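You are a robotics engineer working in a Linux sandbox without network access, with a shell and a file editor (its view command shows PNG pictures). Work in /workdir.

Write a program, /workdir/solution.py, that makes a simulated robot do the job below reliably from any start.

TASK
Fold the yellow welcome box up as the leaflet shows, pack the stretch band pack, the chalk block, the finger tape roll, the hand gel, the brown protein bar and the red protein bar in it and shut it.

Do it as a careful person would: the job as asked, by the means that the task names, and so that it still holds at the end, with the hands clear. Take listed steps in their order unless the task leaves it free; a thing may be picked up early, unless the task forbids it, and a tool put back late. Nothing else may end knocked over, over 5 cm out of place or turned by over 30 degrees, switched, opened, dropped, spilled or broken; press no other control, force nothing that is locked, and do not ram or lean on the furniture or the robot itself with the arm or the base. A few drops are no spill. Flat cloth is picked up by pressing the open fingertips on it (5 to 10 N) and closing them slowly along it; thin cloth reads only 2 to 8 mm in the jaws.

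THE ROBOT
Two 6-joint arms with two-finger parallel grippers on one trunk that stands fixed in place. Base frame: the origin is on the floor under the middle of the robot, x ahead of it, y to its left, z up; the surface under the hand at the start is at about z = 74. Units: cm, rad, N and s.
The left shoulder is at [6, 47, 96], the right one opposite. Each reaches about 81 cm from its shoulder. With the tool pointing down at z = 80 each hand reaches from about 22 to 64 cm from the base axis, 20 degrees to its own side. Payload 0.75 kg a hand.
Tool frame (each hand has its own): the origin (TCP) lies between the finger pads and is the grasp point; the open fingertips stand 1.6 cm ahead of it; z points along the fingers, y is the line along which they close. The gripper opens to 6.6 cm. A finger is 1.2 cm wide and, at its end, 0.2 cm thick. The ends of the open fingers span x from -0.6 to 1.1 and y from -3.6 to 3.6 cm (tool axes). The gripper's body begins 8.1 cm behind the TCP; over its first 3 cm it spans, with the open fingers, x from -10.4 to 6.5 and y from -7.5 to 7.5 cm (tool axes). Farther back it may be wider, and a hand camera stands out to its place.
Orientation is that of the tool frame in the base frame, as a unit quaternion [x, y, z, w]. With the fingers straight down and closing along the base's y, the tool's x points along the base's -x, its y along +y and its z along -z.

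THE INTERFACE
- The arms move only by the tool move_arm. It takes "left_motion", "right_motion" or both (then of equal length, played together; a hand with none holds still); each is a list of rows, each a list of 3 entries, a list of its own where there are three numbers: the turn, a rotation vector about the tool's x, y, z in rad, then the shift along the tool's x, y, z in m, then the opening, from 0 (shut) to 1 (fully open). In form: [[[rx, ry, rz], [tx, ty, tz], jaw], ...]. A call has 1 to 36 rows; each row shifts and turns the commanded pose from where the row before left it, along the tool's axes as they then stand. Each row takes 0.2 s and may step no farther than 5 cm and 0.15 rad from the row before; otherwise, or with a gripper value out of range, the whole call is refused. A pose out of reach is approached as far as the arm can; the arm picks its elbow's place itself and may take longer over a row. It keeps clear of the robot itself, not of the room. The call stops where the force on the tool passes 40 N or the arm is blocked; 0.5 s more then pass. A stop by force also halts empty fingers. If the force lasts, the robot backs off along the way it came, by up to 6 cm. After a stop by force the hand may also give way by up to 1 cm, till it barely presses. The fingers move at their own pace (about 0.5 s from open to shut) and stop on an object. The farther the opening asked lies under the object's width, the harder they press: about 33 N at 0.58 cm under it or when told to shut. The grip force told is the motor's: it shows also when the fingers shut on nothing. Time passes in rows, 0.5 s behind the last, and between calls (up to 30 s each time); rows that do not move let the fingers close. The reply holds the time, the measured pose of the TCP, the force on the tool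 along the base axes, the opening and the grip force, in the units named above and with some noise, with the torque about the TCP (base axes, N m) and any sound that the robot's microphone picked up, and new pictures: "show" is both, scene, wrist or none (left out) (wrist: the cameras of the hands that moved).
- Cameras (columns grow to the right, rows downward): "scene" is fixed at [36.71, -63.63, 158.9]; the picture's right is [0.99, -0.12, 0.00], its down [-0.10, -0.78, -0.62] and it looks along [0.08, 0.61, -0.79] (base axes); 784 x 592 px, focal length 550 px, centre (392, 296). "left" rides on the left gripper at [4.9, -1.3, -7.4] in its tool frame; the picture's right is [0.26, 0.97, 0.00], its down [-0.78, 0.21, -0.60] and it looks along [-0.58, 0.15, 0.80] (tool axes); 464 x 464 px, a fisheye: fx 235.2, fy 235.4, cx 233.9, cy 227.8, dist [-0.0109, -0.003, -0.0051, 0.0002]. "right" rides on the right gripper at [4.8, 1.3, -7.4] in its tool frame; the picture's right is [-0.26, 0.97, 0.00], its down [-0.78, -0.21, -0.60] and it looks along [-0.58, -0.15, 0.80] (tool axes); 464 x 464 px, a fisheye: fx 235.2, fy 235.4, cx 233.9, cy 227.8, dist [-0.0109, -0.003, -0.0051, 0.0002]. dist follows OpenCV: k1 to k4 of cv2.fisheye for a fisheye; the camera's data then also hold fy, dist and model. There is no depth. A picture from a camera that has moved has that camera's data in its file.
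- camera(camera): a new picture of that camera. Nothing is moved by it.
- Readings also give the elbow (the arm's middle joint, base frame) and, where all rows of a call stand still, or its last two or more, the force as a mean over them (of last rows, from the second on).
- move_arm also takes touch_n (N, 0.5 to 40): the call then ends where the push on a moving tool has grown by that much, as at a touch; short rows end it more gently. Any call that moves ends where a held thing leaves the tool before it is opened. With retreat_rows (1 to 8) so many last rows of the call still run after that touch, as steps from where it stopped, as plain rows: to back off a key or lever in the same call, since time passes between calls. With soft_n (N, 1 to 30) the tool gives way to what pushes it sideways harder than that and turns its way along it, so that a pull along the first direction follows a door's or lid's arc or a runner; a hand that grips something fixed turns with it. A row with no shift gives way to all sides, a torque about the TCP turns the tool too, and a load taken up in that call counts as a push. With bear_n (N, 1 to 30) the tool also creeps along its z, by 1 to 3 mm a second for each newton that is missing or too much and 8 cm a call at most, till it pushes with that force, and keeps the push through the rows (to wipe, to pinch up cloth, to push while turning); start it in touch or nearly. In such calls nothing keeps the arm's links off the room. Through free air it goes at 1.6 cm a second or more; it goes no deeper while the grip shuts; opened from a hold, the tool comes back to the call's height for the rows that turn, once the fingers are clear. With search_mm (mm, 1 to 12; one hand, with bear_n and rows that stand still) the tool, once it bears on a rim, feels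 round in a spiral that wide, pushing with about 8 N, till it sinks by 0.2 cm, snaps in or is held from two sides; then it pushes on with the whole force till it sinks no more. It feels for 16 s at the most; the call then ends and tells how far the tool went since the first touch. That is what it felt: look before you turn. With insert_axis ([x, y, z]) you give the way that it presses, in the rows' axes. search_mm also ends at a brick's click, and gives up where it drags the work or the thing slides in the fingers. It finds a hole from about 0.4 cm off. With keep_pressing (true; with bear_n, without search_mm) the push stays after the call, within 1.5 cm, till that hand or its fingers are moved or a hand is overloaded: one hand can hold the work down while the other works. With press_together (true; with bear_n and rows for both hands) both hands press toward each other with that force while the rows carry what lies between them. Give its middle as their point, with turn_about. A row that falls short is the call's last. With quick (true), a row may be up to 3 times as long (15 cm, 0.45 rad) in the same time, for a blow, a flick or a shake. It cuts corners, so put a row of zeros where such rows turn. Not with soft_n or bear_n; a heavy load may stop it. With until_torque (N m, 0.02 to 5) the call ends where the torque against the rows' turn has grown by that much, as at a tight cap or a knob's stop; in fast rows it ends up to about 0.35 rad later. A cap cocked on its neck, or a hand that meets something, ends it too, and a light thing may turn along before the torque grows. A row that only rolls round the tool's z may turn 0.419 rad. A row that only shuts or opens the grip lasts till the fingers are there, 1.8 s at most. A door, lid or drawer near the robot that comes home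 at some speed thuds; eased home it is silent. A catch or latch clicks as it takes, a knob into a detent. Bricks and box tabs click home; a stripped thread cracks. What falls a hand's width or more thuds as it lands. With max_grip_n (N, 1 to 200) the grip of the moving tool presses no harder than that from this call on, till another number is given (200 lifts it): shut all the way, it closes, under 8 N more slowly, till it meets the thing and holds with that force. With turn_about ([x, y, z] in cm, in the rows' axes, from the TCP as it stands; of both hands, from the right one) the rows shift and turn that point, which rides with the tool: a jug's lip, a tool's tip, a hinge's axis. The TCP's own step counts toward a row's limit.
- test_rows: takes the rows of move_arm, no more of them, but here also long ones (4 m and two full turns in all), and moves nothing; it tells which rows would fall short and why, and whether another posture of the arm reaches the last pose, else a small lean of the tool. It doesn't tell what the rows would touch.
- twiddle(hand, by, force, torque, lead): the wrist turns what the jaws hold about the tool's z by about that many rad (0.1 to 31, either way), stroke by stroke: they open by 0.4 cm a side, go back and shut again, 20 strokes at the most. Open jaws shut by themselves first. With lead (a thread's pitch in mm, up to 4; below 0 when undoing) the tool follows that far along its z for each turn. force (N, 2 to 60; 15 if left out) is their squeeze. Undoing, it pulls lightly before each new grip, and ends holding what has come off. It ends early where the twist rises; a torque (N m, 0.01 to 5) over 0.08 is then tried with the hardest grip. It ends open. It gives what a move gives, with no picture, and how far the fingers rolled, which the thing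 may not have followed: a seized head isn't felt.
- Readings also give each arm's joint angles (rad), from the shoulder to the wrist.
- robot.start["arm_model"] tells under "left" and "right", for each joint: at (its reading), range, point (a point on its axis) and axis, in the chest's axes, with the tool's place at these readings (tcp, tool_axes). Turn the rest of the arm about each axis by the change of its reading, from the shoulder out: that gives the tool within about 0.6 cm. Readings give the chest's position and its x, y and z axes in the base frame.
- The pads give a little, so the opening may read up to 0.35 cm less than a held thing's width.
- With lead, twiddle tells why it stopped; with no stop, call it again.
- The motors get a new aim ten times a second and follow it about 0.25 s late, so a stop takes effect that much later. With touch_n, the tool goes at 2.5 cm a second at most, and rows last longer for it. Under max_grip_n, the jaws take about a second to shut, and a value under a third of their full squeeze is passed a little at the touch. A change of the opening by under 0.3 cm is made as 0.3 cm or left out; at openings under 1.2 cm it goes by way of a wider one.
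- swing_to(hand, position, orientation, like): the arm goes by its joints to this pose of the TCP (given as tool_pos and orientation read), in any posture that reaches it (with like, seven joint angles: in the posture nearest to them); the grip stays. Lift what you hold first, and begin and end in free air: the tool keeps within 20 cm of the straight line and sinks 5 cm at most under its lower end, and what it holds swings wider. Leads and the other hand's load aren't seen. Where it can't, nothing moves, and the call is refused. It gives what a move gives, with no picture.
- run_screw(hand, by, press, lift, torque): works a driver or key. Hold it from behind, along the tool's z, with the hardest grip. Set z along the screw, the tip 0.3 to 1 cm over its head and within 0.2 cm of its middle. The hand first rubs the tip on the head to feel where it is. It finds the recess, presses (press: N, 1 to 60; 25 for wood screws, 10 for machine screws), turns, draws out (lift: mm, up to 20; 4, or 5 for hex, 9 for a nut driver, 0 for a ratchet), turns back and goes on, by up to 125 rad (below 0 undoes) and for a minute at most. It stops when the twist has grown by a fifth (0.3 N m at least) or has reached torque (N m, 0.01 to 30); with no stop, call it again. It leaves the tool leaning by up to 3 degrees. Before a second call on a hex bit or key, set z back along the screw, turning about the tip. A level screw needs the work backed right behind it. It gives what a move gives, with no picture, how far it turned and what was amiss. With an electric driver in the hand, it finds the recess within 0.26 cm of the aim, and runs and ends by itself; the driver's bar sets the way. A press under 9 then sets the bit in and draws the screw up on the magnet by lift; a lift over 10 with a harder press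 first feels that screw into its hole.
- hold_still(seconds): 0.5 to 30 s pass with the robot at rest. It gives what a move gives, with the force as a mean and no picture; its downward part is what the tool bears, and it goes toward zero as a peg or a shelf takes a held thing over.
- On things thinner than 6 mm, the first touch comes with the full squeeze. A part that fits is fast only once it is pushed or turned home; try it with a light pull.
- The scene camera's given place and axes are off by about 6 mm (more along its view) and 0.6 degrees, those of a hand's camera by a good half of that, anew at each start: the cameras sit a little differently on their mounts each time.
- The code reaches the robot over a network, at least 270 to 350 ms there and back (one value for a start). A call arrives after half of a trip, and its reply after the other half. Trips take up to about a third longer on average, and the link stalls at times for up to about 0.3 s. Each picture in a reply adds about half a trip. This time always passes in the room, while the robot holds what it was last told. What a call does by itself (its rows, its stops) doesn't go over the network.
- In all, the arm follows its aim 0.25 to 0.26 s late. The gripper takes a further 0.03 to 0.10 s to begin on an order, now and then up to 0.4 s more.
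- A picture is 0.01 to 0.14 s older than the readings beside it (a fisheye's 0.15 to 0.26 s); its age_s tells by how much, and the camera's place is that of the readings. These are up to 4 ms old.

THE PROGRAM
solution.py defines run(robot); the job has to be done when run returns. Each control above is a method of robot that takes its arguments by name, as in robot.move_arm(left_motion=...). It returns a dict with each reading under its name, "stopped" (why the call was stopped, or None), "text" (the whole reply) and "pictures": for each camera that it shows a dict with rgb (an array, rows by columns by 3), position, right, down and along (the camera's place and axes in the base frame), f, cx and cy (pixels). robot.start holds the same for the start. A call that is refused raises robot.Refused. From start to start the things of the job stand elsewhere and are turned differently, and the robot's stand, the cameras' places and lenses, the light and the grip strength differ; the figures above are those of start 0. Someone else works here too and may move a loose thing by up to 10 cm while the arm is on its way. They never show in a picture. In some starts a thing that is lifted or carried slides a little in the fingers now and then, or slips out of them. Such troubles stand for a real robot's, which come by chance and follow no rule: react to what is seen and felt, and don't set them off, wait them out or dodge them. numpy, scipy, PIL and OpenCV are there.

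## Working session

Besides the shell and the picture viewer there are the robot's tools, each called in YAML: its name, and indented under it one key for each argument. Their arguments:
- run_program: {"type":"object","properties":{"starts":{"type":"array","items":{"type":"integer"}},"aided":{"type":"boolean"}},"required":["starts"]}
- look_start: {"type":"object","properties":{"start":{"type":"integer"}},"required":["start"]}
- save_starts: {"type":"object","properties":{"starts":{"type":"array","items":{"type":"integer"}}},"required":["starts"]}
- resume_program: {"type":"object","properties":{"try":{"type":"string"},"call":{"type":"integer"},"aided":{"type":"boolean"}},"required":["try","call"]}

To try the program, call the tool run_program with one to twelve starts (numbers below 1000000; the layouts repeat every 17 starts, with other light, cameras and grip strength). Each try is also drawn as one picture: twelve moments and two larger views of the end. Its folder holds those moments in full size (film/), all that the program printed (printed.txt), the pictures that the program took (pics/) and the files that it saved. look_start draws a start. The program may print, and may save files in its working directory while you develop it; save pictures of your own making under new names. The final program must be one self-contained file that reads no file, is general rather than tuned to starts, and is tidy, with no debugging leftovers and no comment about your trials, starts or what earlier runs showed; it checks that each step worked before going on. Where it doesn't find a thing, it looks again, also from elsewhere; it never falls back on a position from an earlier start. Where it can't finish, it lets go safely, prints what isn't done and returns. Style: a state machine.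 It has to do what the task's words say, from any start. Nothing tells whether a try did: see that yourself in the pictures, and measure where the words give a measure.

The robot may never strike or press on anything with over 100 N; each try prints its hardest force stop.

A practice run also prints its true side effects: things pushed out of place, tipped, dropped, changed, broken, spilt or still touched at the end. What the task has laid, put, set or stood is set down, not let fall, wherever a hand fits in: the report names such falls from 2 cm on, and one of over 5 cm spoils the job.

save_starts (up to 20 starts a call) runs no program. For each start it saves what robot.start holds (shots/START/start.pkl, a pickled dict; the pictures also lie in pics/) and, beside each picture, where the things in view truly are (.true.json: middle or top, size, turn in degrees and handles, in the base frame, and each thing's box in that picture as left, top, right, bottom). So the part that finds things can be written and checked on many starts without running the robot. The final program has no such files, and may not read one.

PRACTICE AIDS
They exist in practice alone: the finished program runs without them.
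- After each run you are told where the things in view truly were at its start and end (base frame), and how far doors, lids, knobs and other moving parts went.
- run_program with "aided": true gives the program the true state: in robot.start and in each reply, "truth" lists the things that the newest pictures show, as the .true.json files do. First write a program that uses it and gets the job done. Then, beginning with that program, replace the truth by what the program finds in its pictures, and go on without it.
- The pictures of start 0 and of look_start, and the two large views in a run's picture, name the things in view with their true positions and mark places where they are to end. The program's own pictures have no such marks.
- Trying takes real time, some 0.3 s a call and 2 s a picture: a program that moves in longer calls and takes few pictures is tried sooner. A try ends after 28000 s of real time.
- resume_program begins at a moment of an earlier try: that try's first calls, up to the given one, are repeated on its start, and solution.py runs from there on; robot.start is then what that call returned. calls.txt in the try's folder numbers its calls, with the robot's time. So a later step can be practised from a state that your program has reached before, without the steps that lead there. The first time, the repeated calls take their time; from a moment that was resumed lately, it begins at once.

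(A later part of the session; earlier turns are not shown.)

run_program:
  starts: [143,144,145,146,147,148,149,150,151,152,153,154]
  aided: true

```text
start 143: the program ran to its end; ended at 1113 s after 463 calls; force stops 0; side effects: none; picture: runs/096_start143/film.png
truly, at the start (base frame, cm): yellow welcome box middle [43.3, -2.3, 74.1], turned -161.0 degrees; stretch band pack middle [45.7, 35.3, 75.0], turned -3.0 degrees; yellow welcome box inside top [43.4, -2.5, 74.3], turned -161.0 degrees; chalk block middle [46.3, 26.9, 75.1], turned -69.0 degrees; finger tape roll middle [57.0, 33.7, 75.2], turned -85.0 degrees; hand gel middle [55.7, 24.5, 75.0], turned -15.0 degrees; brown protein bar middle [32.2, 24.2, 74.9], turned -3.0 degrees; red protein bar middle [33.2, 32.2, 74.9], turned 8.0 degrees; yellow welcome box right front ear middle [27.0, 3.9, 74.1], turned to -0.0 degrees (shut 90.0, open 0.0); yellow welcome box right side middle [30.7, -6.7, 74.1], turned to 0.0 degrees (shut 90.0, open 0.0); yellow welcome box front wall middle [39.6, 8.5, 74.1], turned to -0.0 degrees (shut 90.0, open 0.0); yellow welcome box wall top middle [38.6, 11.4, 74.1], turned to -0.0 degrees (shut 90.0, open 0.0); yellow welcome box inner wall middle [37.6, 14.3, 74.1], turned to -0.0 degrees (shut 90.0, open 0.0); yellow welcome box right back ear middle [34.4, -17.3, 74.1], turned to 0.0 degrees (shut 90.0, open 0.0); dumbbell bar middle [36.5, 52.0, 76.1], turned 89.0 degrees; star collar middle [45.5, 46.0, 74.9], turned -56.0 degrees
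truly, at the end (base frame, cm): yellow welcome box inside top [41.2, 4.7, 74.3], turned -179.0 degrees; yellow welcome box wall top middle [41.1, 13.2, 79.7], turned to 81.0 degrees (shut 90.0, open 0.0); yellow welcome box front wall middle [41.1, 13.5, 76.9], turned to 89.6 degrees (shut 90.0, open 0.0); star collar middle [45.5, 46.0, 74.9], turned -56.0 degrees; yellow welcome box inner wall middle [41.1, 12.8, 77.1], turned to 98.2 degrees (shut 90.0, open 0.0); dumbbell bar middle [36.5, 52.0, 76.1], turned 89.0 degrees; yellow welcome box lid flap middle [41.1, 12.4, 77.0], turned to 86.3 degrees (shut 90.0, open 0.0); small yellow plate middle [56.5, 40.5, 78.6], turned 0.0 degrees; medium green plate middle [56.5, 44.9, 79.6], turned 0.0 degrees; large red plate middle [56.5, 49.3, 80.3], turned 0.0 degrees; yellow welcome box lid middle [41.2, 4.1, 79.5], turned to 93.5 degrees (shut 90.0, open 0.0); yellow welcome box right side middle [30.5, 4.7, 76.9], turned to 89.6 degrees (shut 90.0, open 0.0); yellow welcome box right lid wing middle [31.1, 4.3, 77.3], turned to 91.5 degrees (shut 90.0, open 0.0); star collar middle [45.5, 57.0, 74.9], turned -90.0 degrees; yellow welcome box back wall middle [41.3, -3.9, 76.9], turned to 87.8 degrees (shut 90.0, open 0.0); large red plate middle [56.5, 53.7, 80.3], turned 0.0 degrees
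truly, parts that move: yellow welcome box right front ear turns from 90 (shut) to 0 (open) degrees: -0 at the start, -20.4 to 148.8 on the way, 89.6 at the end; yellow welcome box right side turns from 90 (shut) to 0 (open) degrees: 0 at the start, 0 to 143.6 on the way, 89.6 at the end; yellow welcome box front wall turns from 90 (shut) to 0 (open) degrees: -0 at the start, -0.1 to 90.5 on the way, 89.6 at the end; yellow welcome box wall top turns from 90 (shut) to 0 (open) degrees: -0 at the start, -0 to 97.4 on the way, 81 at the end; yellow welcome box inner wall turns from 90 (shut) to 0 (open) degrees: -0 at the start, -0 to 101.9 on the way, 98.2 at the end; yellow welcome box right back ear turns from 90 (shut) to 0 (open) degrees: 0 at the start, -20.4 to 149.9 on the way, 89.5 at the end; yellow welcome box right lid wing turns from 90 (shut) to 0 (open) degrees: 0 at the start, 0 to 155.2 on the way, 91.5 at the end; yellow welcome box lid turns from 90 (shut) to 0 (open) degrees: 0 at the start, -1 to 93.5 on the way, 93.5 at the end
#463 The box is folded, packed and shut.

start 144: the program ran to its end; ended at 1057 s after 433 calls; force stops 0; side effects: none; picture: runs/096_start144/film.png
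truly, at the start (base frame, cm): yellow welcome box middle [43.6, -0.5, 74.1], turned 166.0 degrees; stretch band pack middle [48.9, 32.4, 75.0], turned -4.0 degrees; yellow welcome box inside top [43.5, -0.6, 74.3], turned 166.0 degrees; chalk block middle [46.0, 25.7, 75.1], turned -91.0 degrees; finger tape roll middle [63.7, 31.4, 75.2], turned -91.0 degrees; hand gel middle [55.2, 24.8, 75.0], turned -8.0 degrees; brown protein bar middle [32.6, 24.9, 74.9], turned 7.0 degrees; red protein bar middle [35.8, 32.0, 74.9], turned -12.0 degrees; yellow welcome box right side middle [30.6, 2.8, 74.1], turned to 0.0 degrees (shut 90.0, open 0.0); yellow welcome box right back ear middle [27.9, -8.2, 74.1], turned to 0.0 degrees (shut 90.0, open 0.0); yellow welcome box back wall middle [40.8, -11.6, 74.1], turned to -0.0 degrees (shut 90.0, open 0.0); yellow welcome box right front ear middle [33.3, 13.7, 74.1], turned to -0.0 degrees (shut 90.0, open 0.0); yellow welcome box right lid wing middle [26.2, -19.5, 74.1], turned to 0.0 degrees (shut 90.0, open 0.0); star collar middle [45.5, 46.0, 74.9], turned -56.0 degrees; dumbbell bar middle [36.5, 52.0, 76.1], turned 89.0 degrees; yellow welcome box front wall middle [46.3, 10.6, 74.1], turned to -0.0 degrees (shut 90.0, open 0.0)
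truly, at the end (base frame, cm): yellow welcome box inside top [40.8, 4.3, 74.3], turned 179.0 degrees; yellow welcome box wall top middle [40.9, 12.8, 79.7], turned to 83.4 degrees (shut 90.0, open 0.0); star collar middle [45.5, 46.0, 74.9], turned -56.0 degrees; dumbbell bar middle [36.5, 52.0, 76.1], turned 89.0 degrees; yellow welcome box front wall middle [40.9, 13.1, 76.9], turned to 89.5 degrees (shut 90.0, open 0.0); yellow welcome box inner wall middle [40.9, 12.4, 77.0], turned to 95.8 degrees (shut 90.0, open 0.0); yellow welcome box lid flap middle [40.9, 11.9, 77.0], turned to 86.4 degrees (shut 90.0, open 0.0); small yellow plate middle [56.5, 40.5, 78.6], turned 0.0 degrees; medium green plate middle [56.5, 44.9, 79.6], turned 0.0 degrees; large red plate middle [56.5, 49.3, 80.3], turned 0.0 degrees; yellow welcome box right side middle [30.2, 4.6, 76.9], turned to 89.5 degrees (shut 90.0, open 0.0); yellow welcome box right lid wing middle [30.7, 4.1, 77.3], turned to 92.2 degrees (shut 90.0, open 0.0); yellow welcome box lid middle [40.8, 3.7, 79.5], turned to 93.4 degrees (shut 90.0, open 0.0); yellow welcome box back wall middle [40.7, -4.3, 76.9], turned to 87.8 degrees (shut 90.0, open 0.0); star collar middle [45.5, 57.0, 74.9], turned -90.0 degrees; large red plate middle [56.5, 53.7, 80.3], turned 0.0 degrees
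truly, parts that move: yellow welcome box right side turns from 90 (shut) to 0 (open) degrees: 0 at the start, 0 to 144.2 on the way, 89.5 at the end; yellow welcome box right back ear turns from 90 (shut) to 0 (open) degrees: 0 at the start, -22 to 150.7 on the way, 89.5 at the end; yellow welcome box back wall turns from 90 (shut) to 0 (open) degrees: -0 at the start, -0.2 to 90.5 on the way, 87.8 at the end; yellow welcome box right front ear turns from 90 (shut) to 0 (open) degrees: -0 at the start, -22.1 to 149.9 on the way, 89.6 at the end; yellow welcome box right lid wing turns from 90 (shut) to 0 (open) degrees: 0 at the start, 0 to 156.1 on the way, 92.2 at the end; yellow welcome box front wall turns from 90 (shut) to 0 (open) degrees: -0 at the start, -0.1 to 90.5 on the way, 89.5 at the end; yellow welcome box inner wall turns from 90 (shut) to 0 (open) degrees: -0 at the start, -0 to 110.1 on the way, 95.8 at the end; yellow welcome box lid flap turns from 90 (shut) to 0 (open) degrees: 0 at the start, 0 to 118.2 on the way, 86.4 at the end
#433 The box is folded, packed and shut.

start 145: the program ran to its end; ended at 1203 s after 499 calls; force stops 0; side effects: none; picture: runs/096_start145/film.png
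truly, at the start (base frame, cm): yellow welcome box middle [44.1, -3.3, 74.1], turned 172.0 degrees; stretch band pack middle [48.9, 32.7, 75.0], turned 0.0 degrees; yellow welcome box inside top [44.0, -3.5, 74.3], turned 172.0 degrees; chalk block middle [47.9, 25.7, 75.1], turned -93.0 degrees; finger tape roll middle [61.7, 34.5, 75.2], turned -74.0 degrees; hand gel middle [61.6, 24.9, 75.0], turned -11.0 degrees; brown protein bar middle [36.1, 23.7, 74.9], turned 6.0 degrees; red protein bar middle [36.7, 33.8, 74.9], turned 6.0 degrees; yellow welcome box right side middle [30.8, -1.5, 74.1], turned to 0.0 degrees (shut 90.0, open 0.0); yellow welcome box right back ear middle [29.3, -12.7, 74.1], turned to 0.0 degrees (shut 90.0, open 0.0); yellow welcome box back wall middle [42.5, -14.6, 74.1], turned to -0.0 degrees (shut 90.0, open 0.0); yellow welcome box right front ear middle [32.3, 9.6, 74.1], turned to -0.0 degrees (shut 90.0, open 0.0); yellow welcome box front wall middle [45.6, 8.0, 74.1], turned to -0.0 degrees (shut 90.0, open 0.0); yellow welcome box wall top middle [46.0, 11.1, 74.1], turned to -0.0 degrees (shut 90.0, open 0.0); yellow welcome box right lid wing middle [28.8, -24.1, 74.1], turned to 0.0 degrees (shut 90.0, open 0.0); yellow welcome box lid middle [41.1, -25.4, 74.1], turned to 0.0 degrees (shut 90.0, open 0.0)
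truly, at the end (base frame, cm): yellow welcome box inside top [40.9, 3.2, 74.3], turned 180.0 degrees; yellow welcome box wall top middle [41.0, 11.7, 79.7], turned to 84.1 degrees (shut 90.0, open 0.0); yellow welcome box front wall middle [41.0, 12.0, 76.9], turned to 89.5 degrees (shut 90.0, open 0.0); star collar middle [45.5, 46.0, 74.9], turned -56.0 degrees; yellow welcome box inner wall middle [41.0, 11.3, 77.0], turned to 95.1 degrees (shut 90.0, open 0.0); dumbbell bar middle [36.5, 52.0, 76.1], turned 89.0 degrees; yellow welcome box lid flap middle [41.0, 10.9, 76.8], turned to 85.7 degrees (shut 90.0, open 0.0); small yellow plate middle [56.5, 40.5, 78.6], turned 0.0 degrees; medium green plate middle [56.5, 44.9, 79.6], turned 0.0 degrees; large red plate middle [56.5, 49.3, 80.3], turned 0.0 degrees; yellow welcome box back wall middle [40.9, -5.4, 76.9], turned to 87.8 degrees (shut 90.0, open 0.0); yellow welcome box right side middle [30.3, 3.4, 76.9], turned to 89.6 degrees (shut 90.0, open 0.0); yellow welcome box lid middle [40.9, 2.7, 79.4], turned to 94.2 degrees (shut 90.0, open 0.0); yellow welcome box right lid wing middle [30.8, 2.9, 77.2], turned to 91.9 degrees (shut 90.0, open 0.0); star collar middle [45.5, 57.0, 74.9], turned -90.0 degrees; large red plate middle [56.5, 53.7, 80.3], turned 0.0 degrees
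truly, parts that move: yellow welcome box right side turns from 90 (shut) to 0 (open) degrees: 0 at the start, 0 to 144.7 on the way, 89.6 at the end; yellow welcome box right back ear turns from 90 (shut) to 0 (open) degrees: 0 at the start, -23.2 to 150.3 on the way, 89.6 at the end; yellow welcome box back wall turns from 90 (shut) to 0 (open) degrees: -0 at the start, -0.4 to 90.5 on the way, 87.8 at the end; yellow welcome box right front ear turns from 90 (shut) to 0 (open) degrees: -0 at the start, -23.3 to 148.9 on the way, 89.6 at the end; yellow welcome box front wall turns from 90 (shut) to 0 (open) degrees: -0 at the start, -0.1 to 90.5 on the way, 89.5 at the end; yellow welcome box wall top turns from 90 (shut) to 0 (open) degrees: -0 at the start, -0 to 97.2 on the way, 84.1 at the end; yellow welcome box right lid wing turns from 90 (shut) to 0 (open) degrees: 0 at the start, 0 to 156.2 on the way, 91.9 at the end; yellow welcome box lid turns from 90 (shut) to 0 (open) degrees: 0 at the start, -0.7 to 94.2 on the way, 94.2 at the end
#347 pack: the chalk block has moved
#499 The box is folded, packed and shut.

start 146: the program ran to its end; ended at 1102 s after 447 calls; force stops 0; side effects: none; picture: runs/096_start146/film.png
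truly, at the start (base frame, cm): yellow welcome box middle [41.7, 0.0, 74.1], turned -157.0 degrees; stretch band pack middle [48.4, 33.2, 75.0], turned 3.0 degrees; yellow welcome box inside top [41.8, -0.1, 74.3], turned -157.0 degrees; chalk block middle [45.5, 26.0, 75.1], turned -97.0 degrees; finger tape roll middle [59.5, 31.9, 75.2], turned -92.0 degrees; hand gel middle [55.0, 24.2, 75.0], turned 7.0 degrees; brown protein bar middle [32.7, 26.4, 74.9], turned -17.0 degrees; red protein bar middle [34.9, 34.2, 74.9], turned -5.0 degrees; yellow welcome box right side middle [29.3, -5.1, 74.1], turned to 0.0 degrees (shut 90.0, open 0.0); yellow welcome box front wall middle [37.3, 10.6, 74.1], turned to -0.0 degrees (shut 90.0, open 0.0); yellow welcome box right front ear middle [25.0, 5.3, 74.1], turned to -0.0 degrees (shut 90.0, open 0.0); yellow welcome box wall top middle [36.1, 13.4, 74.1], turned to -0.0 degrees (shut 90.0, open 0.0); yellow welcome box inner wall middle [35.0, 16.2, 74.1], turned to -0.0 degrees (shut 90.0, open 0.0); yellow welcome box back wall middle [46.1, -10.5, 74.1], turned to -0.0 degrees (shut 90.0, open 0.0); yellow welcome box right back ear middle [33.7, -15.5, 74.1], turned to 0.0 degrees (shut 90.0, open 0.0); yellow welcome box left side middle [54.1, 5.2, 74.1], turned to 0.0 degrees (shut 90.0, open 0.0)
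truly, at the end (base frame, cm): yellow welcome box inside top [39.8, 5.3, 74.3], turned 180.0 degrees; yellow welcome box wall top middle [39.8, 13.8, 79.7], turned to 80.5 degrees (shut 90.0, open 0.0); yellow welcome box front wall middle [39.8, 14.1, 76.9], turned to 89.6 degrees (shut 90.0, open 0.0); yellow welcome box inner wall middle [39.8, 13.4, 77.1], turned to 98.7 degrees (shut 90.0, open 0.0); dumbbell bar middle [36.5, 52.0, 76.1], turned 89.0 degrees; star collar middle [45.5, 46.0, 74.9], turned -56.0 degrees; yellow welcome box lid flap middle [39.8, 12.9, 76.7], turned to 85.6 degrees (shut 90.0, open 0.0); small yellow plate middle [56.5, 40.5, 78.6], turned 0.0 degrees; medium green plate middle [56.5, 44.9, 79.6], turned 0.0 degrees; yellow welcome box right side middle [29.1, 5.5, 76.9], turned to 89.7 degrees (shut 90.0, open 0.0); yellow welcome box right lid wing middle [29.6, 5.0, 77.2], turned to 91.5 degrees (shut 90.0, open 0.0); yellow welcome box lid middle [39.8, 4.7, 79.4], turned to 94.2 degrees (shut 90.0, open 0.0); large red plate middle [56.5, 49.3, 80.3], turned 0.0 degrees; yellow welcome box back wall middle [39.7, -3.3, 76.9], turned to 87.8 degrees (shut 90.0, open 0.0); star collar middle [45.5, 57.0, 74.9], turned -90.0 degrees; large red plate middle [56.5, 53.7, 80.3], turned 0.0 degrees
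truly, parts that move: yellow welcome box right side turns from 90 (shut) to 0 (open) degrees: 0 at the start, 0 to 143.4 on the way, 89.7 at the end; yellow welcome box front wall turns from 90 (shut) to 0 (open) degrees: -0 at the start, -0.1 to 90.5 on the way, 89.6 at the end; yellow welcome box right front ear turns from 90 (shut) to 0 (open) degrees: -0 at the start, -19.7 to 148.7 on the way, 89.6 at the end; yellow welcome box wall top turns from 90 (shut) to 0 (open) degrees: -0 at the start, -0 to 97.1 on the way, 80.5 at the end; yellow welcome box inner wall turns from 90 (shut) to 0 (open) degrees: -0 at the start, -0 to 109.8 on the way, 98.7 at the end; yellow welcome box back wall turns from 90 (shut) to 0 (open) degrees: -0 at the start, -0.3 to 90.4 on the way, 87.8 at the end; yellow welcome box right back ear turns from 90 (shut) to 0 (open) degrees: 0 at the start, -7.5 to 150 on the way, 89.6 at the end; yellow welcome box left side turns from 90 (shut) to 0 (open) degrees: 0 at the start, 0 to 142.4 on the way, 89.7 at the end
#447 The box is folded, packed and shut.

start 147: the program ran to its end; ended at 668 s after 252 calls; force stops 0; side effects: none; picture: runs/096_start147/film.png
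truly, at the start (base frame, cm): yellow welcome box middle [41.0, -3.5, 74.1], turned 167.0 degrees; stretch band pack middle [49.1, 32.9, 75.0], turned 14.0 degrees; yellow welcome box inside top [41.0, -3.7, 74.3], turned 167.0 degrees; chalk block middle [47.5, 22.2, 75.1], turned -65.0 degrees; finger tape roll middle [59.7, 35.1, 75.2], turned -83.0 degrees; hand gel middle [57.9, 25.6, 75.0], turned 10.0 degrees; brown protein bar middle [33.8, 22.7, 74.9], turned 10.0 degrees; red protein bar middle [34.6, 33.3, 74.9], turned 13.0 degrees; yellow welcome box right side middle [28.0, -0.4, 74.1], turned to 0.0 degrees (shut 90.0, open 0.0); yellow welcome box right front ear middle [30.6, 10.6, 74.1], turned to -0.0 degrees (shut 90.0, open 0.0); yellow welcome box right back ear middle [25.4, -11.3, 74.1], turned to 0.0 degrees (shut 90.0, open 0.0); yellow welcome box front wall middle [43.7, 7.6, 74.1], turned to -0.0 degrees (shut 90.0, open 0.0); yellow welcome box wall top middle [44.4, 10.6, 74.1], turned to -0.0 degrees (shut 90.0, open 0.0); yellow welcome box back wall middle [38.4, -14.6, 74.1], turned to -0.0 degrees (shut 90.0, open 0.0); yellow welcome box inner wall middle [45.1, 13.6, 74.1], turned to -0.0 degrees (shut 90.0, open 0.0); yellow welcome box right lid wing middle [23.7, -22.7, 74.1], turned to 0.0 degrees (shut 90.0, open 0.0)
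truly, at the end (base frame, cm): yellow welcome box middle [35.5, -10.1, 74.2], turned 135.0 degrees; stretch band pack middle [49.1, 32.9, 75.0], turned 14.0 degrees; yellow welcome box inside top [35.4, -10.2, 74.3], turned 135.0 degrees; chalk block middle [47.5, 22.2, 75.1], turned -65.0 degrees; finger tape roll middle [59.7, 35.1, 75.2], turned -83.0 degrees; hand gel middle [57.9, 25.6, 75.0], turned 10.0 degrees; brown protein bar middle [33.8, 22.7, 74.9], turned 10.0 degrees; red protein bar middle [34.6, 33.3, 74.9], turned 13.0 degrees; yellow welcome box left back ear middle [35.2, -21.7, 77.2], turned to 87.4 degrees (shut 90.0, open 0.0); yellow welcome box left lid wing middle [28.3, -34.9, 74.2], turned to 0.2 degrees (shut 90.0, open 0.0); yellow welcome box lid middle [19.8, -25.9, 74.1], turned to 0.1 degrees (shut 90.0, open 0.0); yellow welcome box left side middle [43.2, -17.7, 76.9], turned to 84.9 degrees (shut 90.0, open 0.0); yellow welcome box back wall middle [27.5, -18.2, 74.2], turned to -0.2 degrees (shut 90.0, open 0.0); star collar middle [45.5, 46.0, 74.9], turned -56.0 degrees; dumbbell bar middle [36.5, 52.0, 76.1], turned 89.0 degrees; yellow welcome box lid flap middle [12.4, -33.3, 74.2], turned to 1.3 degrees (shut 90.0, open 0.0)
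truly, parts that move: yellow welcome box right side turns from 90 (shut) to 0 (open) degrees: 0 at the start, 0 to 145 on the way, 86.6 at the end; yellow welcome box right front ear turns from 90 (shut) to 0 (open) degrees: -0 at the start, -24.2 to 149.5 on the way, 88.2 at the end; yellow welcome box right back ear turns from 90 (shut) to 0 (open) degrees: 0 at the start, -10.7 to 150.6 on the way, 88.4 at the end; yellow welcome box front wall turns from 90 (shut) to 0 (open) degrees: -0 at the start, -0.1 to 90.5 on the way, 51.9 at the end; yellow welcome box wall top turns from 90 (shut) to 0 (open) degrees: -0 at the start, -0 to 59.9 on the way, 32.7 at the end; yellow welcome box back wall turns from 90 (shut) to 0 (open) degrees: -0 at the start, -3.3 to 0.2 on the way, -0.2 at the end; yellow welcome box inner wall turns from 90 (shut) to 0 (open) degrees: -0 at the start, -0 to 133 on the way, 78.1 at the end; yellow welcome box right lid wing turns from 90 (shut) to 0 (open) degrees: 0 at the start, 0 to 0.4 on the way, 0.3 at the end
#181 roll_front: the front wall springs open again
#204 roll_front: the front wall springs open again
#240 roll_front: the box is not seen as expected
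#244 roll_front: the box is not seen as expected
#248 roll_front: the box is not seen as expected
#250 Not done: the box is not folded up; the stretch band pack is not packed; the chalk block is not packed; the finger tape roll is not packed; the hand gel is not packed; the brown protein bar is not packed; the red protein bar is not packed; the lid is not shut

start 148: the program ran to its end; ended at 1066 s after 443 calls; force stops 0; side effects: none; picture: runs/096_start148/film.png
truly, at the start (base frame, cm): yellow welcome box middle [39.9, -2.0, 74.1], turned -169.0 degrees; stretch band pack middle [46.4, 34.9, 75.0], turned 7.0 degrees; yellow welcome box inside top [39.9, -2.2, 74.3], turned -169.0 degrees; chalk block middle [46.8, 24.5, 75.1], turned -88.0 degrees; finger tape roll middle [58.7, 34.5, 75.2], turned -88.0 degrees; hand gel middle [55.7, 25.5, 75.0], turned -17.0 degrees; brown protein bar middle [34.8, 27.7, 74.9], turned 4.0 degrees; red protein bar middle [33.5, 34.1, 74.9], turned 2.0 degrees; yellow welcome box right side middle [26.7, -4.5, 74.1], turned to 0.0 degrees (shut 90.0, open 0.0); yellow welcome box front wall middle [37.7, 9.2, 74.1], turned to -0.0 degrees (shut 90.0, open 0.0); yellow welcome box back wall middle [42.0, -13.2, 74.1], turned to -0.0 degrees (shut 90.0, open 0.0); yellow welcome box right front ear middle [24.6, 6.5, 74.1], turned to -0.0 degrees (shut 90.0, open 0.0); yellow welcome box wall top middle [37.2, 12.2, 74.1], turned to -0.0 degrees (shut 90.0, open 0.0); yellow welcome box right back ear middle [28.8, -15.6, 74.1], turned to 0.0 degrees (shut 90.0, open 0.0); yellow welcome box inner wall middle [36.6, 15.2, 74.1], turned to -0.0 degrees (shut 90.0, open 0.0); yellow welcome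 box left side middle [53.1, 0.5, 74.1], turned to 0.0 degrees (shut 90.0, open 0.0)
truly, at the end (base frame, cm): yellow welcome box middle [41.1, 4.4, 74.1], turned -179.0 degrees; yellow welcome box inside top [41.1, 4.3, 74.3], turned -179.0 degrees; yellow welcome box wall top middle [41.0, 12.8, 79.7], turned to 83.6 degrees (shut 90.0, open 0.0); star collar middle [45.5, 46.0, 74.9], turned -56.0 degrees; yellow welcome box front wall middle [41.0, 13.1, 76.9], turned to 89.5 degrees (shut 90.0, open 0.0); dumbbell bar middle [36.5, 52.0, 76.1], turned 89.0 degrees; yellow welcome box inner wall middle [41.0, 12.4, 77.0], turned to 95.7 degrees (shut 90.0, open 0.0); yellow welcome box lid flap middle [41.0, 12.0, 77.4], turned to 87.7 degrees (shut 90.0, open 0.0); small yellow plate middle [56.5, 40.5, 78.6], turned 0.0 degrees; medium green plate middle [56.5, 44.9, 79.6], turned 0.0 degrees; yellow welcome box lid middle [41.1, 3.7, 79.7], turned to 92.0 degrees (shut 90.0, open 0.0); yellow welcome box right lid wing middle [30.9, 3.9, 77.5], turned to 90.6 degrees (shut 90.0, open 0.0); yellow welcome box back wall middle [41.2, -4.3, 76.9], turned to 87.7 degrees (shut 90.0, open 0.0); yellow welcome box right side middle [30.4, 4.3, 76.9], turned to 89.3 degrees (shut 90.0, open 0.0); yellow welcome box left side middle [51.8, 4.6, 76.9], turned to 89.3 degrees (shut 90.0, open 0.0); white pulley wheel middle [40.2, -69.0, 74.9], turned 180.0 degrees
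truly, parts that move: yellow welcome box right side turns from 90 (shut) to 0 (open) degrees: 0 at the start, 0 to 144.1 on the way, 89.3 at the end; yellow welcome box front wall turns from 90 (shut) to 0 (open) degrees: -0 at the start, -0.1 to 90.5 on the way, 89.5 at the end; yellow welcome box back wall turns from 90 (shut) to 0 (open) degrees: -0 at the start, -0.9 to 90.5 on the way, 87.7 at the end; yellow welcome box right front ear turns from 90 (shut) to 0 (open) degrees: -0 at the start, -21.7 to 149.4 on the way, 89.6 at the end; yellow welcome box wall top turns from 90 (shut) to 0 (open) degrees: -0 at the start, -0 to 97 on the way, 83.6 at the end; yellow welcome box right back ear turns from 90 (shut) to 0 (open) degrees: 0 at the start, -8.9 to 151.1 on the way, 89.5 at the end; yellow welcome box inner wall turns from 90 (shut) to 0 (open) degrees: -0 at the start, -0 to 108.6 on the way, 95.7 at the end; yellow welcome box left side turns from 90 (shut) to 0 (open) degrees: 0 at the start, 0 to 141.5 on the way, 89.3 at the end
#443 The box is folded, packed and shut.

start 149: the program ran to its end; ended at 1167 s after 483 calls; force stops 1, the hardest at 40 N; side effects: none; picture: runs/096_start149/film.png
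truly, at the start (base frame, cm): yellow welcome box middle [40.7, -0.6, 74.1], turned -170.0 degrees; stretch band pack middle [47.5, 32.7, 75.0], turned -12.0 degrees; yellow welcome box inside top [40.7, -0.8, 74.3], turned -170.0 degrees; chalk block middle [47.0, 25.0, 75.1], turned -93.0 degrees; finger tape roll middle [56.8, 32.7, 75.2], turned -96.0 degrees; hand gel middle [59.8, 21.4, 75.0], turned -12.0 degrees; brown protein bar middle [33.4, 25.0, 74.9], turned 11.0 degrees; red protein bar middle [33.7, 34.6, 74.9], turned 9.0 degrees; yellow welcome box right side middle [27.4, -2.9, 74.1], turned to 0.0 degrees (shut 90.0, open 0.0); yellow welcome box right front ear middle [25.5, 8.2, 74.1], turned to -0.0 degrees (shut 90.0, open 0.0); yellow welcome box front wall middle [38.7, 10.7, 74.1], turned to -0.0 degrees (shut 90.0, open 0.0); yellow welcome box right back ear middle [29.4, -14.0, 74.1], turned to 0.0 degrees (shut 90.0, open 0.0); yellow welcome box wall top middle [38.2, 13.7, 74.1], turned to -0.0 degrees (shut 90.0, open 0.0); yellow welcome box inner wall middle [37.7, 16.7, 74.1], turned to -0.0 degrees (shut 90.0, open 0.0); dumbbell bar middle [36.5, 52.0, 76.1], turned 89.0 degrees; yellow welcome box back wall middle [42.6, -11.9, 74.1], turned to -0.0 degrees (shut 90.0, open 0.0)
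truly, at the end (base frame, cm): yellow welcome box inside top [41.1, 3.6, 74.3], turned -179.0 degrees; yellow welcome box wall top middle [41.0, 12.1, 79.7], turned to 82.7 degrees (shut 90.0, open 0.0); yellow welcome box front wall middle [41.0, 12.4, 76.9], turned to 89.5 degrees (shut 90.0, open 0.0); star collar middle [45.5, 46.0, 74.9], turned -56.0 degrees; yellow welcome box inner wall middle [41.0, 11.7, 77.0], turned to 96.5 degrees (shut 90.0, open 0.0); yellow welcome box lid flap middle [41.0, 11.3, 76.8], turned to 86.0 degrees (shut 90.0, open 0.0); dumbbell bar middle [36.5, 52.0, 76.1], turned 89.0 degrees; small yellow plate middle [56.5, 40.5, 78.6], turned 0.0 degrees; medium green plate middle [56.5, 44.9, 79.6], turned 0.0 degrees; large red plate middle [56.5, 49.3, 80.3], turned 0.0 degrees; yellow welcome box right side middle [30.4, 3.6, 76.9], turned to 89.6 degrees (shut 90.0, open 0.0); yellow welcome box lid middle [41.1, 3.0, 79.4], turned to 93.9 degrees (shut 90.0, open 0.0); yellow welcome box right lid wing middle [31.1, 3.2, 77.2], turned to 94.6 degrees (shut 90.0, open 0.0); yellow welcome box back wall middle [41.2, -5.0, 76.9], turned to 87.9 degrees (shut 90.0, open 0.0); star collar middle [45.5, 57.0, 74.9], turned -90.0 degrees; large red plate middle [56.5, 53.7, 80.3], turned 0.0 degrees
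truly, parts that move: yellow welcome box right side turns from 90 (shut) to 0 (open) degrees: 0 at the start, 0 to 143.7 on the way, 89.6 at the end; yellow welcome box right front ear turns from 90 (shut) to 0 (open) degrees: -0 at the start, -20.7 to 149.7 on the way, 89.6 at the end; yellow welcome box front wall turns from 90 (shut) to 0 (open) degrees: -0 at the start, -0.1 to 90.5 on the way, 89.5 at the end; yellow welcome box right back ear turns from 90 (shut) to 0 (open) degrees: 0 at the start, -20.6 to 150 on the way, 89.8 at the end; yellow welcome box wall top turns from 90 (shut) to 0 (open) degrees: -0 at the start, -0 to 97.1 on the way, 82.7 at the end; yellow welcome box inner wall turns from 90 (shut) to 0 (open) degrees: -0 at the start, -0 to 109.7 on the way, 96.5 at the end; yellow welcome box back wall turns from 90 (shut) to 0 (open) degrees: -0 at the start, -0.4 to 90.5 on the way, 87.9 at the end; yellow welcome box right lid wing turns from 90 (shut) to 0 (open) degrees: 0 at the start, 0 to 160.1 on the way, 94.6 at the end
#170 STOP stopped in row 4 (left hand): the held thing left the tool; the commanded pose is now the measured one
#271 STOP stopped in row 4 (right hand): the force on the tool passed its limit at 40 N (the readings are from after the stop); the commande
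#271 crease_lid_flaps: an arm was stopped
#416 pack: the brown protein bar has moved
#483 The box is folded, packed and shut.

start 150: the program ran to its end; ended at 1116 s after 469 calls; force stops 0; side effects: none; picture: runs/096_start150/film.png
truly, at the start (base frame, cm): yellow welcome box middle [44.4, -2.9, 74.1], turned -168.0 degrees; stretch band pack middle [45.8, 32.7, 75.0], turned -11.0 degrees; yellow welcome box inside top [44.4, -3.0, 74.3], turned -168.0 degrees; chalk block middle [45.2, 23.0, 75.1], turned -72.0 degrees; finger tape roll middle [58.2, 30.2, 75.2], turned -73.0 degrees; hand gel middle [61.4, 20.6, 75.0], turned -16.0 degrees; brown protein bar middle [33.4, 24.6, 74.9], turned 20.0 degrees; red protein bar middle [33.3, 34.0, 74.9], turned 11.0 degrees; yellow welcome box right front ear middle [28.9, 5.4, 74.1], turned to -0.0 degrees (shut 90.0, open 0.0); yellow welcome box right side middle [31.2, -5.7, 74.1], turned to 0.0 degrees (shut 90.0, open 0.0); dumbbell bar middle [36.5, 52.0, 76.1], turned 89.0 degrees; yellow welcome box front wall middle [42.0, 8.3, 74.1], turned to -0.0 degrees (shut 90.0, open 0.0); yellow welcome box wall top middle [41.3, 11.3, 74.1], turned to -0.0 degrees (shut 90.0, open 0.0); star collar middle [45.5, 46.0, 74.9], turned -56.0 degrees; yellow welcome box right back ear middle [33.6, -16.7, 74.1], turned to 0.0 degrees (shut 90.0, open 0.0); yellow welcome box inner wall middle [40.7, 14.3, 74.1], turned to -0.0 degrees (shut 90.0, open 0.0)
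truly, at the end (base frame, cm): yellow welcome box inside top [40.8, 3.9, 74.3], turned -180.0 degrees; yellow welcome box wall top middle [40.7, 12.4, 79.7], turned to 83.0 degrees (shut 90.0, open 0.0); star collar middle [45.5, 46.0, 74.9], turned -56.0 degrees; yellow welcome box front wall middle [40.7, 12.8, 76.9], turned to 89.5 degrees (shut 90.0, open 0.0); dumbbell bar middle [36.5, 52.0, 76.1], turned 89.0 degrees; yellow welcome box inner wall middle [40.7, 12.0, 77.0], turned to 96.2 degrees (shut 90.0, open 0.0); yellow welcome box lid flap middle [40.8, 11.6, 77.4], turned to 87.6 degrees (shut 90.0, open 0.0); small yellow plate middle [56.5, 40.5, 78.6], turned 0.0 degrees; medium green plate middle [56.5, 44.9, 79.6], turned 0.0 degrees; large red plate middle [56.5, 49.3, 80.3], turned 0.0 degrees; yellow welcome box right lid wing middle [30.7, 3.6, 77.5], turned to 92.3 degrees (shut 90.0, open 0.0); yellow welcome box right side middle [30.1, 4.0, 76.9], turned to 89.3 degrees (shut 90.0, open 0.0); yellow welcome box lid middle [40.8, 3.4, 79.7], turned to 92.1 degrees (shut 90.0, open 0.0); yellow welcome box back wall middle [40.9, -4.7, 76.9], turned to 87.7 degrees (shut 90.0, open 0.0); star collar middle [45.5, 57.0, 74.9], turned -90.0 degrees; large red plate middle [56.5, 53.7, 80.3], turned 0.0 degrees
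truly, parts that move: yellow welcome box right front ear turns from 90 (shut) to 0 (open) degrees: -0 at the start, -18.9 to 150 on the way, 89.6 at the end; yellow welcome box right side turns from 90 (shut) to 0 (open) degrees: 0 at the start, 0 to 143.1 on the way, 89.3 at the end; yellow welcome box front wall turns from 90 (shut) to 0 (open) degrees: -0 at the start, -0.1 to 90.5 on the way, 89.5 at the end; yellow welcome box wall top turns from 90 (shut) to 0 (open) degrees: -0 at the start, -0 to 96.7 on the way, 83 at the end; yellow welcome box right back ear turns from 90 (shut) to 0 (open) degrees: 0 at the start, -18.8 to 150.4 on the way, 89.7 at the end; yellow welcome box inner wall turns from 90 (shut) to 0 (open) degrees: -0 at the start, -0 to 109.5 on the way, 96.2 at the end; yellow welcome box right lid wing turns from 90 (shut) to 0 (open) degrees: 0 at the start, 0 to 156.9 on the way, 92.3 at the end; yellow welcome box lid turns from 90 (shut) to 0 (open) degrees: 0 at the start, -1.1 to 92.1 on the way, 92.1 at the end
#469 The box is folded, packed and shut.

start 151: the program ran to its end; ended at 1269 s after 545 calls; force stops 0; side effects: none; picture: runs/096_start151/film.png
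truly, at the start (base frame, cm): yellow welcome box middle [43.1, -2.2, 74.1], turned 180.0 degrees; stretch band pack middle [49.1, 32.2, 75.0], turned -7.0 degrees; yellow welcome box inside top [43.1, -2.4, 74.3], turned 180.0 degrees; chalk block middle [47.5, 23.5, 75.1], turned -77.0 degrees; finger tape roll middle [59.0, 34.5, 75.2], turned -85.0 degrees; hand gel middle [59.7, 23.9, 75.0], turned 19.0 degrees; brown protein bar middle [33.2, 21.9, 74.9], turned 8.0 degrees; red protein bar middle [33.4, 32.0, 74.9], turned 13.0 degrees; yellow welcome box right side middle [29.7, -2.2, 74.1], turned to 0.0 degrees (shut 90.0, open 0.0); yellow welcome box right front ear middle [29.8, 9.0, 74.1], turned to -0.0 degrees (shut 90.0, open 0.0); yellow welcome box right back ear middle [29.7, -13.5, 74.1], turned to 0.0 degrees (shut 90.0, open 0.0); yellow welcome box front wall middle [43.2, 9.2, 74.1], turned to -0.0 degrees (shut 90.0, open 0.0); dumbbell bar middle [36.5, 52.0, 76.1], turned 89.0 degrees; yellow welcome box wall top middle [43.2, 12.3, 74.1], turned to -0.0 degrees (shut 90.0, open 0.0); star collar middle [45.5, 46.0, 74.9], turned -56.0 degrees; yellow welcome box back wall middle [43.1, -13.7, 74.1], turned to -0.0 degrees (shut 90.0, open 0.0)
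truly, at the end (base frame, cm): yellow welcome box middle [41.1, 3.5, 74.1], turned -180.0 degrees; stretch band pack middle [40.9, 0.9, 75.3], turned -90.0 degrees; yellow welcome box inside top [41.1, 3.3, 74.3], turned -180.0 degrees; chalk block middle [34.9, 2.5, 75.4], turned -90.0 degrees; finger tape roll middle [47.1, 3.0, 75.5], turned -152.0 degrees; hand gel middle [40.7, 0.8, 77.4], turned -91.0 degrees; brown protein bar middle [33.2, 21.9, 74.9], turned 8.0 degrees; red protein bar middle [33.4, 32.0, 74.9], turned 13.0 degrees; yellow welcome box lid flap middle [41.2, -21.7, 89.8], turned to 66.4 degrees (shut 90.0, open 0.0); yellow welcome box right lid wing middle [31.1, -14.9, 84.5], turned to 92.8 degrees (shut 90.0, open 0.0); yellow welcome box lid middle [41.2, -15.9, 82.6], turned to -0.1 degrees (shut 90.0, open 0.0); yellow welcome box wall top middle [41.1, 11.9, 79.7], turned to 82.1 degrees (shut 90.0, open 0.0); yellow welcome box right front ear middle [33.3, 11.8, 77.0], turned to 89.6 degrees (shut 90.0, open 0.0); star collar middle [45.5, 46.0, 74.9], turned -56.0 degrees; yellow welcome box left lid wing middle [51.2, -14.8, 84.5], turned to 95.9 degrees (shut 90.0, open 0.0); dumbbell bar middle [36.5, 52.0, 76.1], turned 89.0 degrees
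truly, parts that move: yellow welcome box right side turns from 90 (shut) to 0 (open) degrees: 0 at the start, 0 to 143.9 on the way, 88.8 at the end; yellow welcome box right front ear turns from 90 (shut) to 0 (open) degrees: -0 at the start, -21.2 to 150.2 on the way, 89.6 at the end; yellow welcome box right back ear turns from 90 (shut) to 0 (open) degrees: 0 at the start, -8.7 to 150 on the way, 89.4 at the end; yellow welcome box front wall turns from 90 (shut) to 0 (open) degrees: -0 at the start, -0.1 to 90.5 on the way, 89.5 at the end; yellow welcome box wall top turns from 90 (shut) to 0 (open) degrees: -0 at the start, -0 to 97.1 on the way, 82.1 at the end; yellow welcome box back wall turns from 90 (shut) to 0 (open) degrees: -0 at the start, -0.1 to 90.5 on the way, 38.2 at the end; yellow welcome box right lid wing turns from 90 (shut) to 0 (open) degrees: 0 at the start, 0 to 155.8 on the way, 92.8 at the end; yellow welcome box lid flap turns from 90 (shut) to 0 (open) degrees: 0 at the start, 0 to 118.7 on the way, 66.4 at the end
#446 pack: the brown protein bar is not to be seen
#470 pack: the brown protein bar is not to be seen
#494 pack: the brown protein bar is not to be seen
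#518 pack: the brown protein bar is not to be seen
#542 pack: the brown protein bar is not to be seen
#544 Not done: the brown protein bar is not packed; the red protein bar is not packed; the lid is not shut

start 152: the program ran to its end; ended at 1084 s after 444 calls; force stops 1, the hardest at 43 N; side effects: wb tape was dropped, not set down; finger tape roll was let fall 5 cm into its place; picture: runs/096_start152/film.png
truly, at the start (base frame, cm): yellow welcome box middle [44.6, -0.1, 74.1], turned -163.0 degrees; stretch band pack middle [49.7, 33.5, 75.0], turned 4.0 degrees; yellow welcome box inside top [44.6, -0.3, 74.3], turned -163.0 degrees; chalk block middle [45.5, 26.5, 75.1], turned -96.0 degrees; finger tape roll middle [59.8, 29.1, 75.2], turned -82.0 degrees; hand gel middle [54.5, 22.5, 75.0], turned 5.0 degrees; brown protein bar middle [33.7, 23.1, 74.9], turned 20.0 degrees; red protein bar middle [35.0, 31.8, 74.9], turned -14.0 degrees; yellow welcome box right side middle [31.7, -4.0, 74.1], turned to 0.0 degrees (shut 90.0, open 0.0); yellow welcome box right front ear middle [28.5, 6.8, 74.1], turned to -0.0 degrees (shut 90.0, open 0.0); yellow welcome box front wall middle [41.3, 10.8, 74.1], turned to -0.0 degrees (shut 90.0, open 0.0); yellow welcome box wall top middle [40.4, 13.8, 74.1], turned to -0.0 degrees (shut 90.0, open 0.0); yellow welcome box right back ear middle [35.0, -14.7, 74.1], turned to 0.0 degrees (shut 90.0, open 0.0); yellow welcome box inner wall middle [39.5, 16.7, 74.1], turned to -0.0 degrees (shut 90.0, open 0.0); yellow welcome box back wall middle [47.9, -11.0, 74.1], turned to -0.0 degrees (shut 90.0, open 0.0); yellow welcome box left side middle [57.4, 3.8, 74.1], turned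 to 0.0 degrees (shut 90.0, open 0.0)
truly, at the end (base frame, cm): yellow welcome box middle [40.8, 2.3, 74.1], turned 180.0 degrees; stretch band pack middle [40.7, 0.1, 75.3], turned -90.0 degrees; chalk block middle [34.6, 1.7, 75.4], turned -90.0 degrees; finger tape roll middle [56.7, 24.8, 76.6], turned -65.0 degrees; hand gel middle [54.6, 22.5, 75.0], turned 5.0 degrees; brown protein bar middle [33.7, 23.1, 74.9], turned 20.0 degrees; red protein bar middle [35.0, 31.8, 74.9], turned -14.0 degrees; yellow welcome box lid flap middle [40.7, -20.6, 91.7], turned to 66.9 degrees (shut 90.0, open 0.0); yellow welcome box right lid wing middle [30.7, -14.7, 85.2], turned to 94.0 degrees (shut 90.0, open 0.0); yellow welcome box lid middle [40.7, -16.2, 83.5], turned to 10.8 degrees (shut 90.0, open 0.0); yellow welcome box left lid wing middle [50.4, -14.9, 85.2], turned to 103.0 degrees (shut 90.0, open 0.0); yellow welcome box wall top middle [40.9, 10.7, 79.7], turned to 84.2 degrees (shut 90.0, open 0.0); star collar middle [45.5, 46.0, 74.9], turned -56.0 degrees; dumbbell bar middle [36.5, 52.0, 76.1], turned 89.0 degrees; yellow welcome box front wall middle [40.9, 11.0, 76.9], turned to 89.5 degrees (shut 90.0, open 0.0); small yellow plate middle [56.5, 40.5, 78.6], turned 0.0 degrees
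truly, parts that move: yellow welcome box right side turns from 90 (shut) to 0 (open) degrees: 0 at the start, 0 to 145.6 on the way, 89.4 at the end; yellow welcome box right front ear turns from 90 (shut) to 0 (open) degrees: -0 at the start, -25.8 to 149.6 on the way, 89.6 at the end; yellow welcome box front wall turns from 90 (shut) to 0 (open) degrees: -0 at the start, -0.1 to 90.4 on the way, 89.5 at the end; yellow welcome box wall top turns from 90 (shut) to 0 (open) degrees: -0 at the start, -0 to 97 on the way, 84.2 at the end; yellow welcome box right back ear turns from 90 (shut) to 0 (open) degrees: 0 at the start, -25.8 to 149.2 on the way, 88.9 at the end; yellow welcome box inner wall turns from 90 (shut) to 0 (open) degrees: -0 at the start, -0 to 110.1 on the way, 95.1 at the end; yellow welcome box back wall turns from 90 (shut) to 0 (open) degrees: -0 at the start, -1.1 to 37.2 on the way, 37.2 at the end; yellow welcome box left side turns from 90 (shut) to 0 (open) degrees: 0 at the start, 0 to 142.8 on the way, 89 at the end
#188 STOP stopped in row 4 (left hand): the held thing left the tool; the commanded pose is now the measured one
#278 STOP stopped in row 5 (right hand): the force on the tool passed its limit at 43 N (the readings are from after the stop); the commande
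#278 crease_lid_flaps: an arm was stopped
#389 STOP stopped in row 10 (left hand): the held thing left the tool; the commanded pose is now the measured one
#389 pack: an arm was stopped
#405 pack: the finger tape roll has moved
#417 pack: the finger tape roll has moved
#429 pack: the finger tape roll has moved
#441 pack: the finger tape roll has moved
#443 Not done: the finger tape roll is not packed; the hand gel is not packed; the brown protein bar is not packed; the red protein bar is not packed; the lid is not shut

start 153: the program ran to its end; ended at 1098 s after 453 calls; force stops 1, the hardest at 41 N; side effects: none; picture: runs/096_start153/film.png
truly, at the start (base frame, cm): yellow welcome box middle [43.5, -4.7, 74.1], turned 175.0 degrees; stretch band pack middle [49.8, 33.3, 75.0], turned 0.0 degrees; yellow welcome box inside top [43.4, -4.9, 74.3], turned 175.0 degrees; chalk block middle [46.4, 23.7, 75.1], turned -64.0 degrees; finger tape roll middle [63.5, 34.5, 75.2], turned -74.0 degrees; hand gel middle [57.1, 26.1, 75.0], turned -20.0 degrees; brown protein bar middle [32.9, 22.7, 74.9], turned -3.0 degrees; red protein bar middle [36.6, 33.2, 74.9], turned -24.0 degrees; small yellow plate middle [56.5, 40.5, 78.6], turned 0.0 degrees; medium green plate middle [56.5, 44.9, 79.6], turned 0.0 degrees; star collar middle [45.5, 46.0, 74.9], turned -56.0 degrees; large red plate middle [56.5, 49.3, 80.3], turned 0.0 degrees; dumbbell bar middle [36.5, 52.0, 76.1], turned 89.0 degrees; large red plate middle [56.5, 53.7, 80.3], turned 0.0 degrees; yellow welcome box right side middle [30.1, -3.5, 74.1], turned to 0.0 degrees (shut 90.0, open 0.0); star collar middle [45.5, 57.0, 74.9], turned -90.0 degrees
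truly, at the end (base frame, cm): yellow welcome box inside top [41.1, 3.9, 74.3], turned -178.0 degrees; yellow welcome box wall top middle [40.8, 12.5, 79.7], turned to 80.2 degrees (shut 90.0, open 0.0); star collar middle [45.5, 46.0, 74.9], turned -56.0 degrees; dumbbell bar middle [36.5, 52.0, 76.1], turned 89.0 degrees; yellow welcome box front wall middle [40.8, 12.8, 76.9], turned to 89.6 degrees (shut 90.0, open 0.0); yellow welcome box inner wall middle [40.8, 12.1, 77.1], turned to 99.0 degrees (shut 90.0, open 0.0); yellow welcome box lid flap middle [40.8, 11.6, 76.8], turned to 85.8 degrees (shut 90.0, open 0.0); small yellow plate middle [56.5, 40.5, 78.6], turned 0.0 degrees; medium green plate middle [56.5, 44.9, 79.6], turned 0.0 degrees; large red plate middle [56.5, 49.3, 80.3], turned 0.0 degrees; yellow welcome box back wall middle [41.4, -4.6, 76.9], turned to 87.9 degrees (shut 90.0, open 0.0); yellow welcome box right side middle [30.4, 3.7, 76.9], turned to 89.6 degrees (shut 90.0, open 0.0); yellow welcome box lid middle [41.1, 3.4, 79.4], turned to 94.0 degrees (shut 90.0, open 0.0); yellow welcome box right lid wing middle [31.1, 3.3, 77.2], turned to 95.0 degrees (shut 90.0, open 0.0); star collar middle [45.5, 57.0, 74.9], turned -90.0 degrees; large red plate middle [56.5, 53.7, 80.3], turned 0.0 degrees
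truly, parts that move: yellow welcome box right side turns from 90 (shut) to 0 (open) degrees: 0 at the start, 0 to 144.2 on the way, 89.6 at the end; yellow welcome box right lid wing turns from 90 (shut) to 0 (open) degrees: 0 at the start, 0 to 160.7 on the way, 95 at the end; yellow welcome box lid flap turns from 90 (shut) to 0 (open) degrees: 0 at the start, 0 to 117.6 on the way, 85.8 at the end; yellow welcome box lid turns from 90 (shut) to 0 (open) degrees: 0 at the start, 0 to 94 on the way, 94 at the end; yellow welcome box right back ear turns from 90 (shut) to 0 (open) degrees: 0 at the start, -21.9 to 150.7 on the way, 89.9 at the end; yellow welcome box front wall turns from 90 (shut) to 0 (open) degrees: -0 at the start, -0.1 to 90.5 on the way, 89.6 at the end; yellow welcome box right front ear turns from 90 (shut) to 0 (open) degrees: -0 at the start, -21.9 to 149.5 on the way, 89.6 at the end; yellow welcome box wall top turns from 90 (shut) to 0 (open) degrees: -0 at the start, -0 to 97.2 on the way, 80.2 at the end
#171 STOP stopped in row 3 (left hand): the held thing left the tool; the commanded pose is now the measured one
#258 STOP stopped in row 3 (right hand): the force on the tool passed its limit at 41 N (the readings are from after the stop); the commande
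#258 crease_lid_flaps: an arm was stopped
#453 The box is folded, packed and shut.

start 154: the program ran to its end; ended at 1142 s after 469 calls; force stops 0; side effects: none; picture: runs/096_start154/film.png
truly, at the start (base frame, cm): yellow welcome box middle [39.5, -3.4, 74.1], turned -168.0 degrees; stretch band pack middle [46.1, 37.8, 75.0], turned -4.0 degrees; yellow welcome box inside top [39.6, -3.6, 74.3], turned -168.0 degrees; chalk block middle [45.5, 25.7, 75.1], turned -115.0 degrees; finger tape roll middle [57.6, 28.9, 75.2], turned -113.0 degrees; hand gel middle [54.5, 21.0, 75.0], turned 3.0 degrees; brown protein bar middle [34.0, 22.1, 74.9], turned 14.0 degrees; red protein bar middle [34.3, 32.2, 74.9], turned -16.0 degrees; yellow welcome box right front ear middle [24.0, 4.7, 74.1], turned to -0.0 degrees (shut 90.0, open 0.0); yellow welcome box right side middle [26.4, -6.3, 74.1], turned to 0.0 degrees (shut 90.0, open 0.0); yellow welcome box front wall middle [37.1, 7.8, 74.1], turned to -0.0 degrees (shut 90.0, open 0.0); yellow welcome box wall top middle [36.5, 10.8, 74.1], turned to -0.0 degrees (shut 90.0, open 0.0); yellow welcome box inner wall middle [35.8, 13.7, 74.1], turned to -0.0 degrees (shut 90.0, open 0.0); yellow welcome box right back ear middle [28.8, -17.3, 74.1], turned to 0.0 degrees (shut 90.0, open 0.0); yellow welcome box back wall middle [42.0, -14.6, 74.1], turned to -0.0 degrees (shut 90.0, open 0.0); yellow welcome box left front ear middle [50.2, 10.4, 74.1], turned to -0.0 degrees (shut 90.0, open 0.0)
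truly, at the end (base frame, cm): yellow welcome box inside top [40.4, 4.3, 74.3], turned -179.0 degrees; yellow welcome box wall top middle [40.3, 12.9, 79.7], turned to 83.5 degrees (shut 90.0, open 0.0); yellow welcome box front wall middle [40.2, 13.2, 76.9], turned to 89.5 degrees (shut 90.0, open 0.0); star collar middle [45.5, 46.0, 74.9], turned -56.0 degrees; dumbbell bar middle [36.5, 52.0, 76.1], turned 89.0 degrees; yellow welcome box inner wall middle [40.3, 12.5, 77.0], turned to 95.7 degrees (shut 90.0, open 0.0); yellow welcome box lid flap middle [40.3, 12.0, 77.2], turned to 87.1 degrees (shut 90.0, open 0.0); small yellow plate middle [56.5, 40.5, 78.6], turned 0.0 degrees; medium green plate middle [56.5, 44.9, 79.6], turned 0.0 degrees; large red plate middle [56.5, 49.3, 80.3], turned 0.0 degrees; yellow welcome box lid middle [40.4, 3.8, 79.6], turned to 92.7 degrees (shut 90.0, open 0.0); yellow welcome box right side middle [29.7, 4.3, 76.9], turned to 89.4 degrees (shut 90.0, open 0.0); yellow welcome box right lid wing middle [30.3, 4.0, 77.4], turned to 92.7 degrees (shut 90.0, open 0.0); yellow welcome box back wall middle [40.5, -4.3, 76.9], turned to 87.8 degrees (shut 90.0, open 0.0); star collar middle [45.5, 57.0, 74.9], turned -90.0 degrees; large red plate middle [56.5, 53.7, 80.3], turned 0.0 degrees
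truly, parts that move: yellow welcome box right front ear turns from 90 (shut) to 0 (open) degrees: -0 at the start, -23.3 to 149.6 on the way, 89.6 at the end; yellow welcome box right side turns from 90 (shut) to 0 (open) degrees: 0 at the start, 0 to 144.7 on the way, 89.4 at the end; yellow welcome box front wall turns from 90 (shut) to 0 (open) degrees: -0 at the start, -0.1 to 90.5 on the way, 89.5 at the end; yellow welcome box wall top turns from 90 (shut) to 0 (open) degrees: -0 at the start, -0 to 97.1 on the way, 83.5 at the end; yellow welcome box inner wall turns from 90 (shut) to 0 (open) degrees: -0 at the start, -0 to 108.1 on the way, 95.7 at the end; yellow welcome box right back ear turns from 90 (shut) to 0 (open) degrees: 0 at the start, -23.3 to 150 on the way, 89.7 at the end; yellow welcome box back wall turns from 90 (shut) to 0 (open) degrees: -0 at the start, -0.4 to 90.4 on the way, 87.8 at the end; yellow welcome box left front ear turns from 90 (shut) to 0 (open) degrees: -0 at the start, -15.3 to 148.2 on the way, 89.6 at the end
#469 The box is folded, packed and shut.
```

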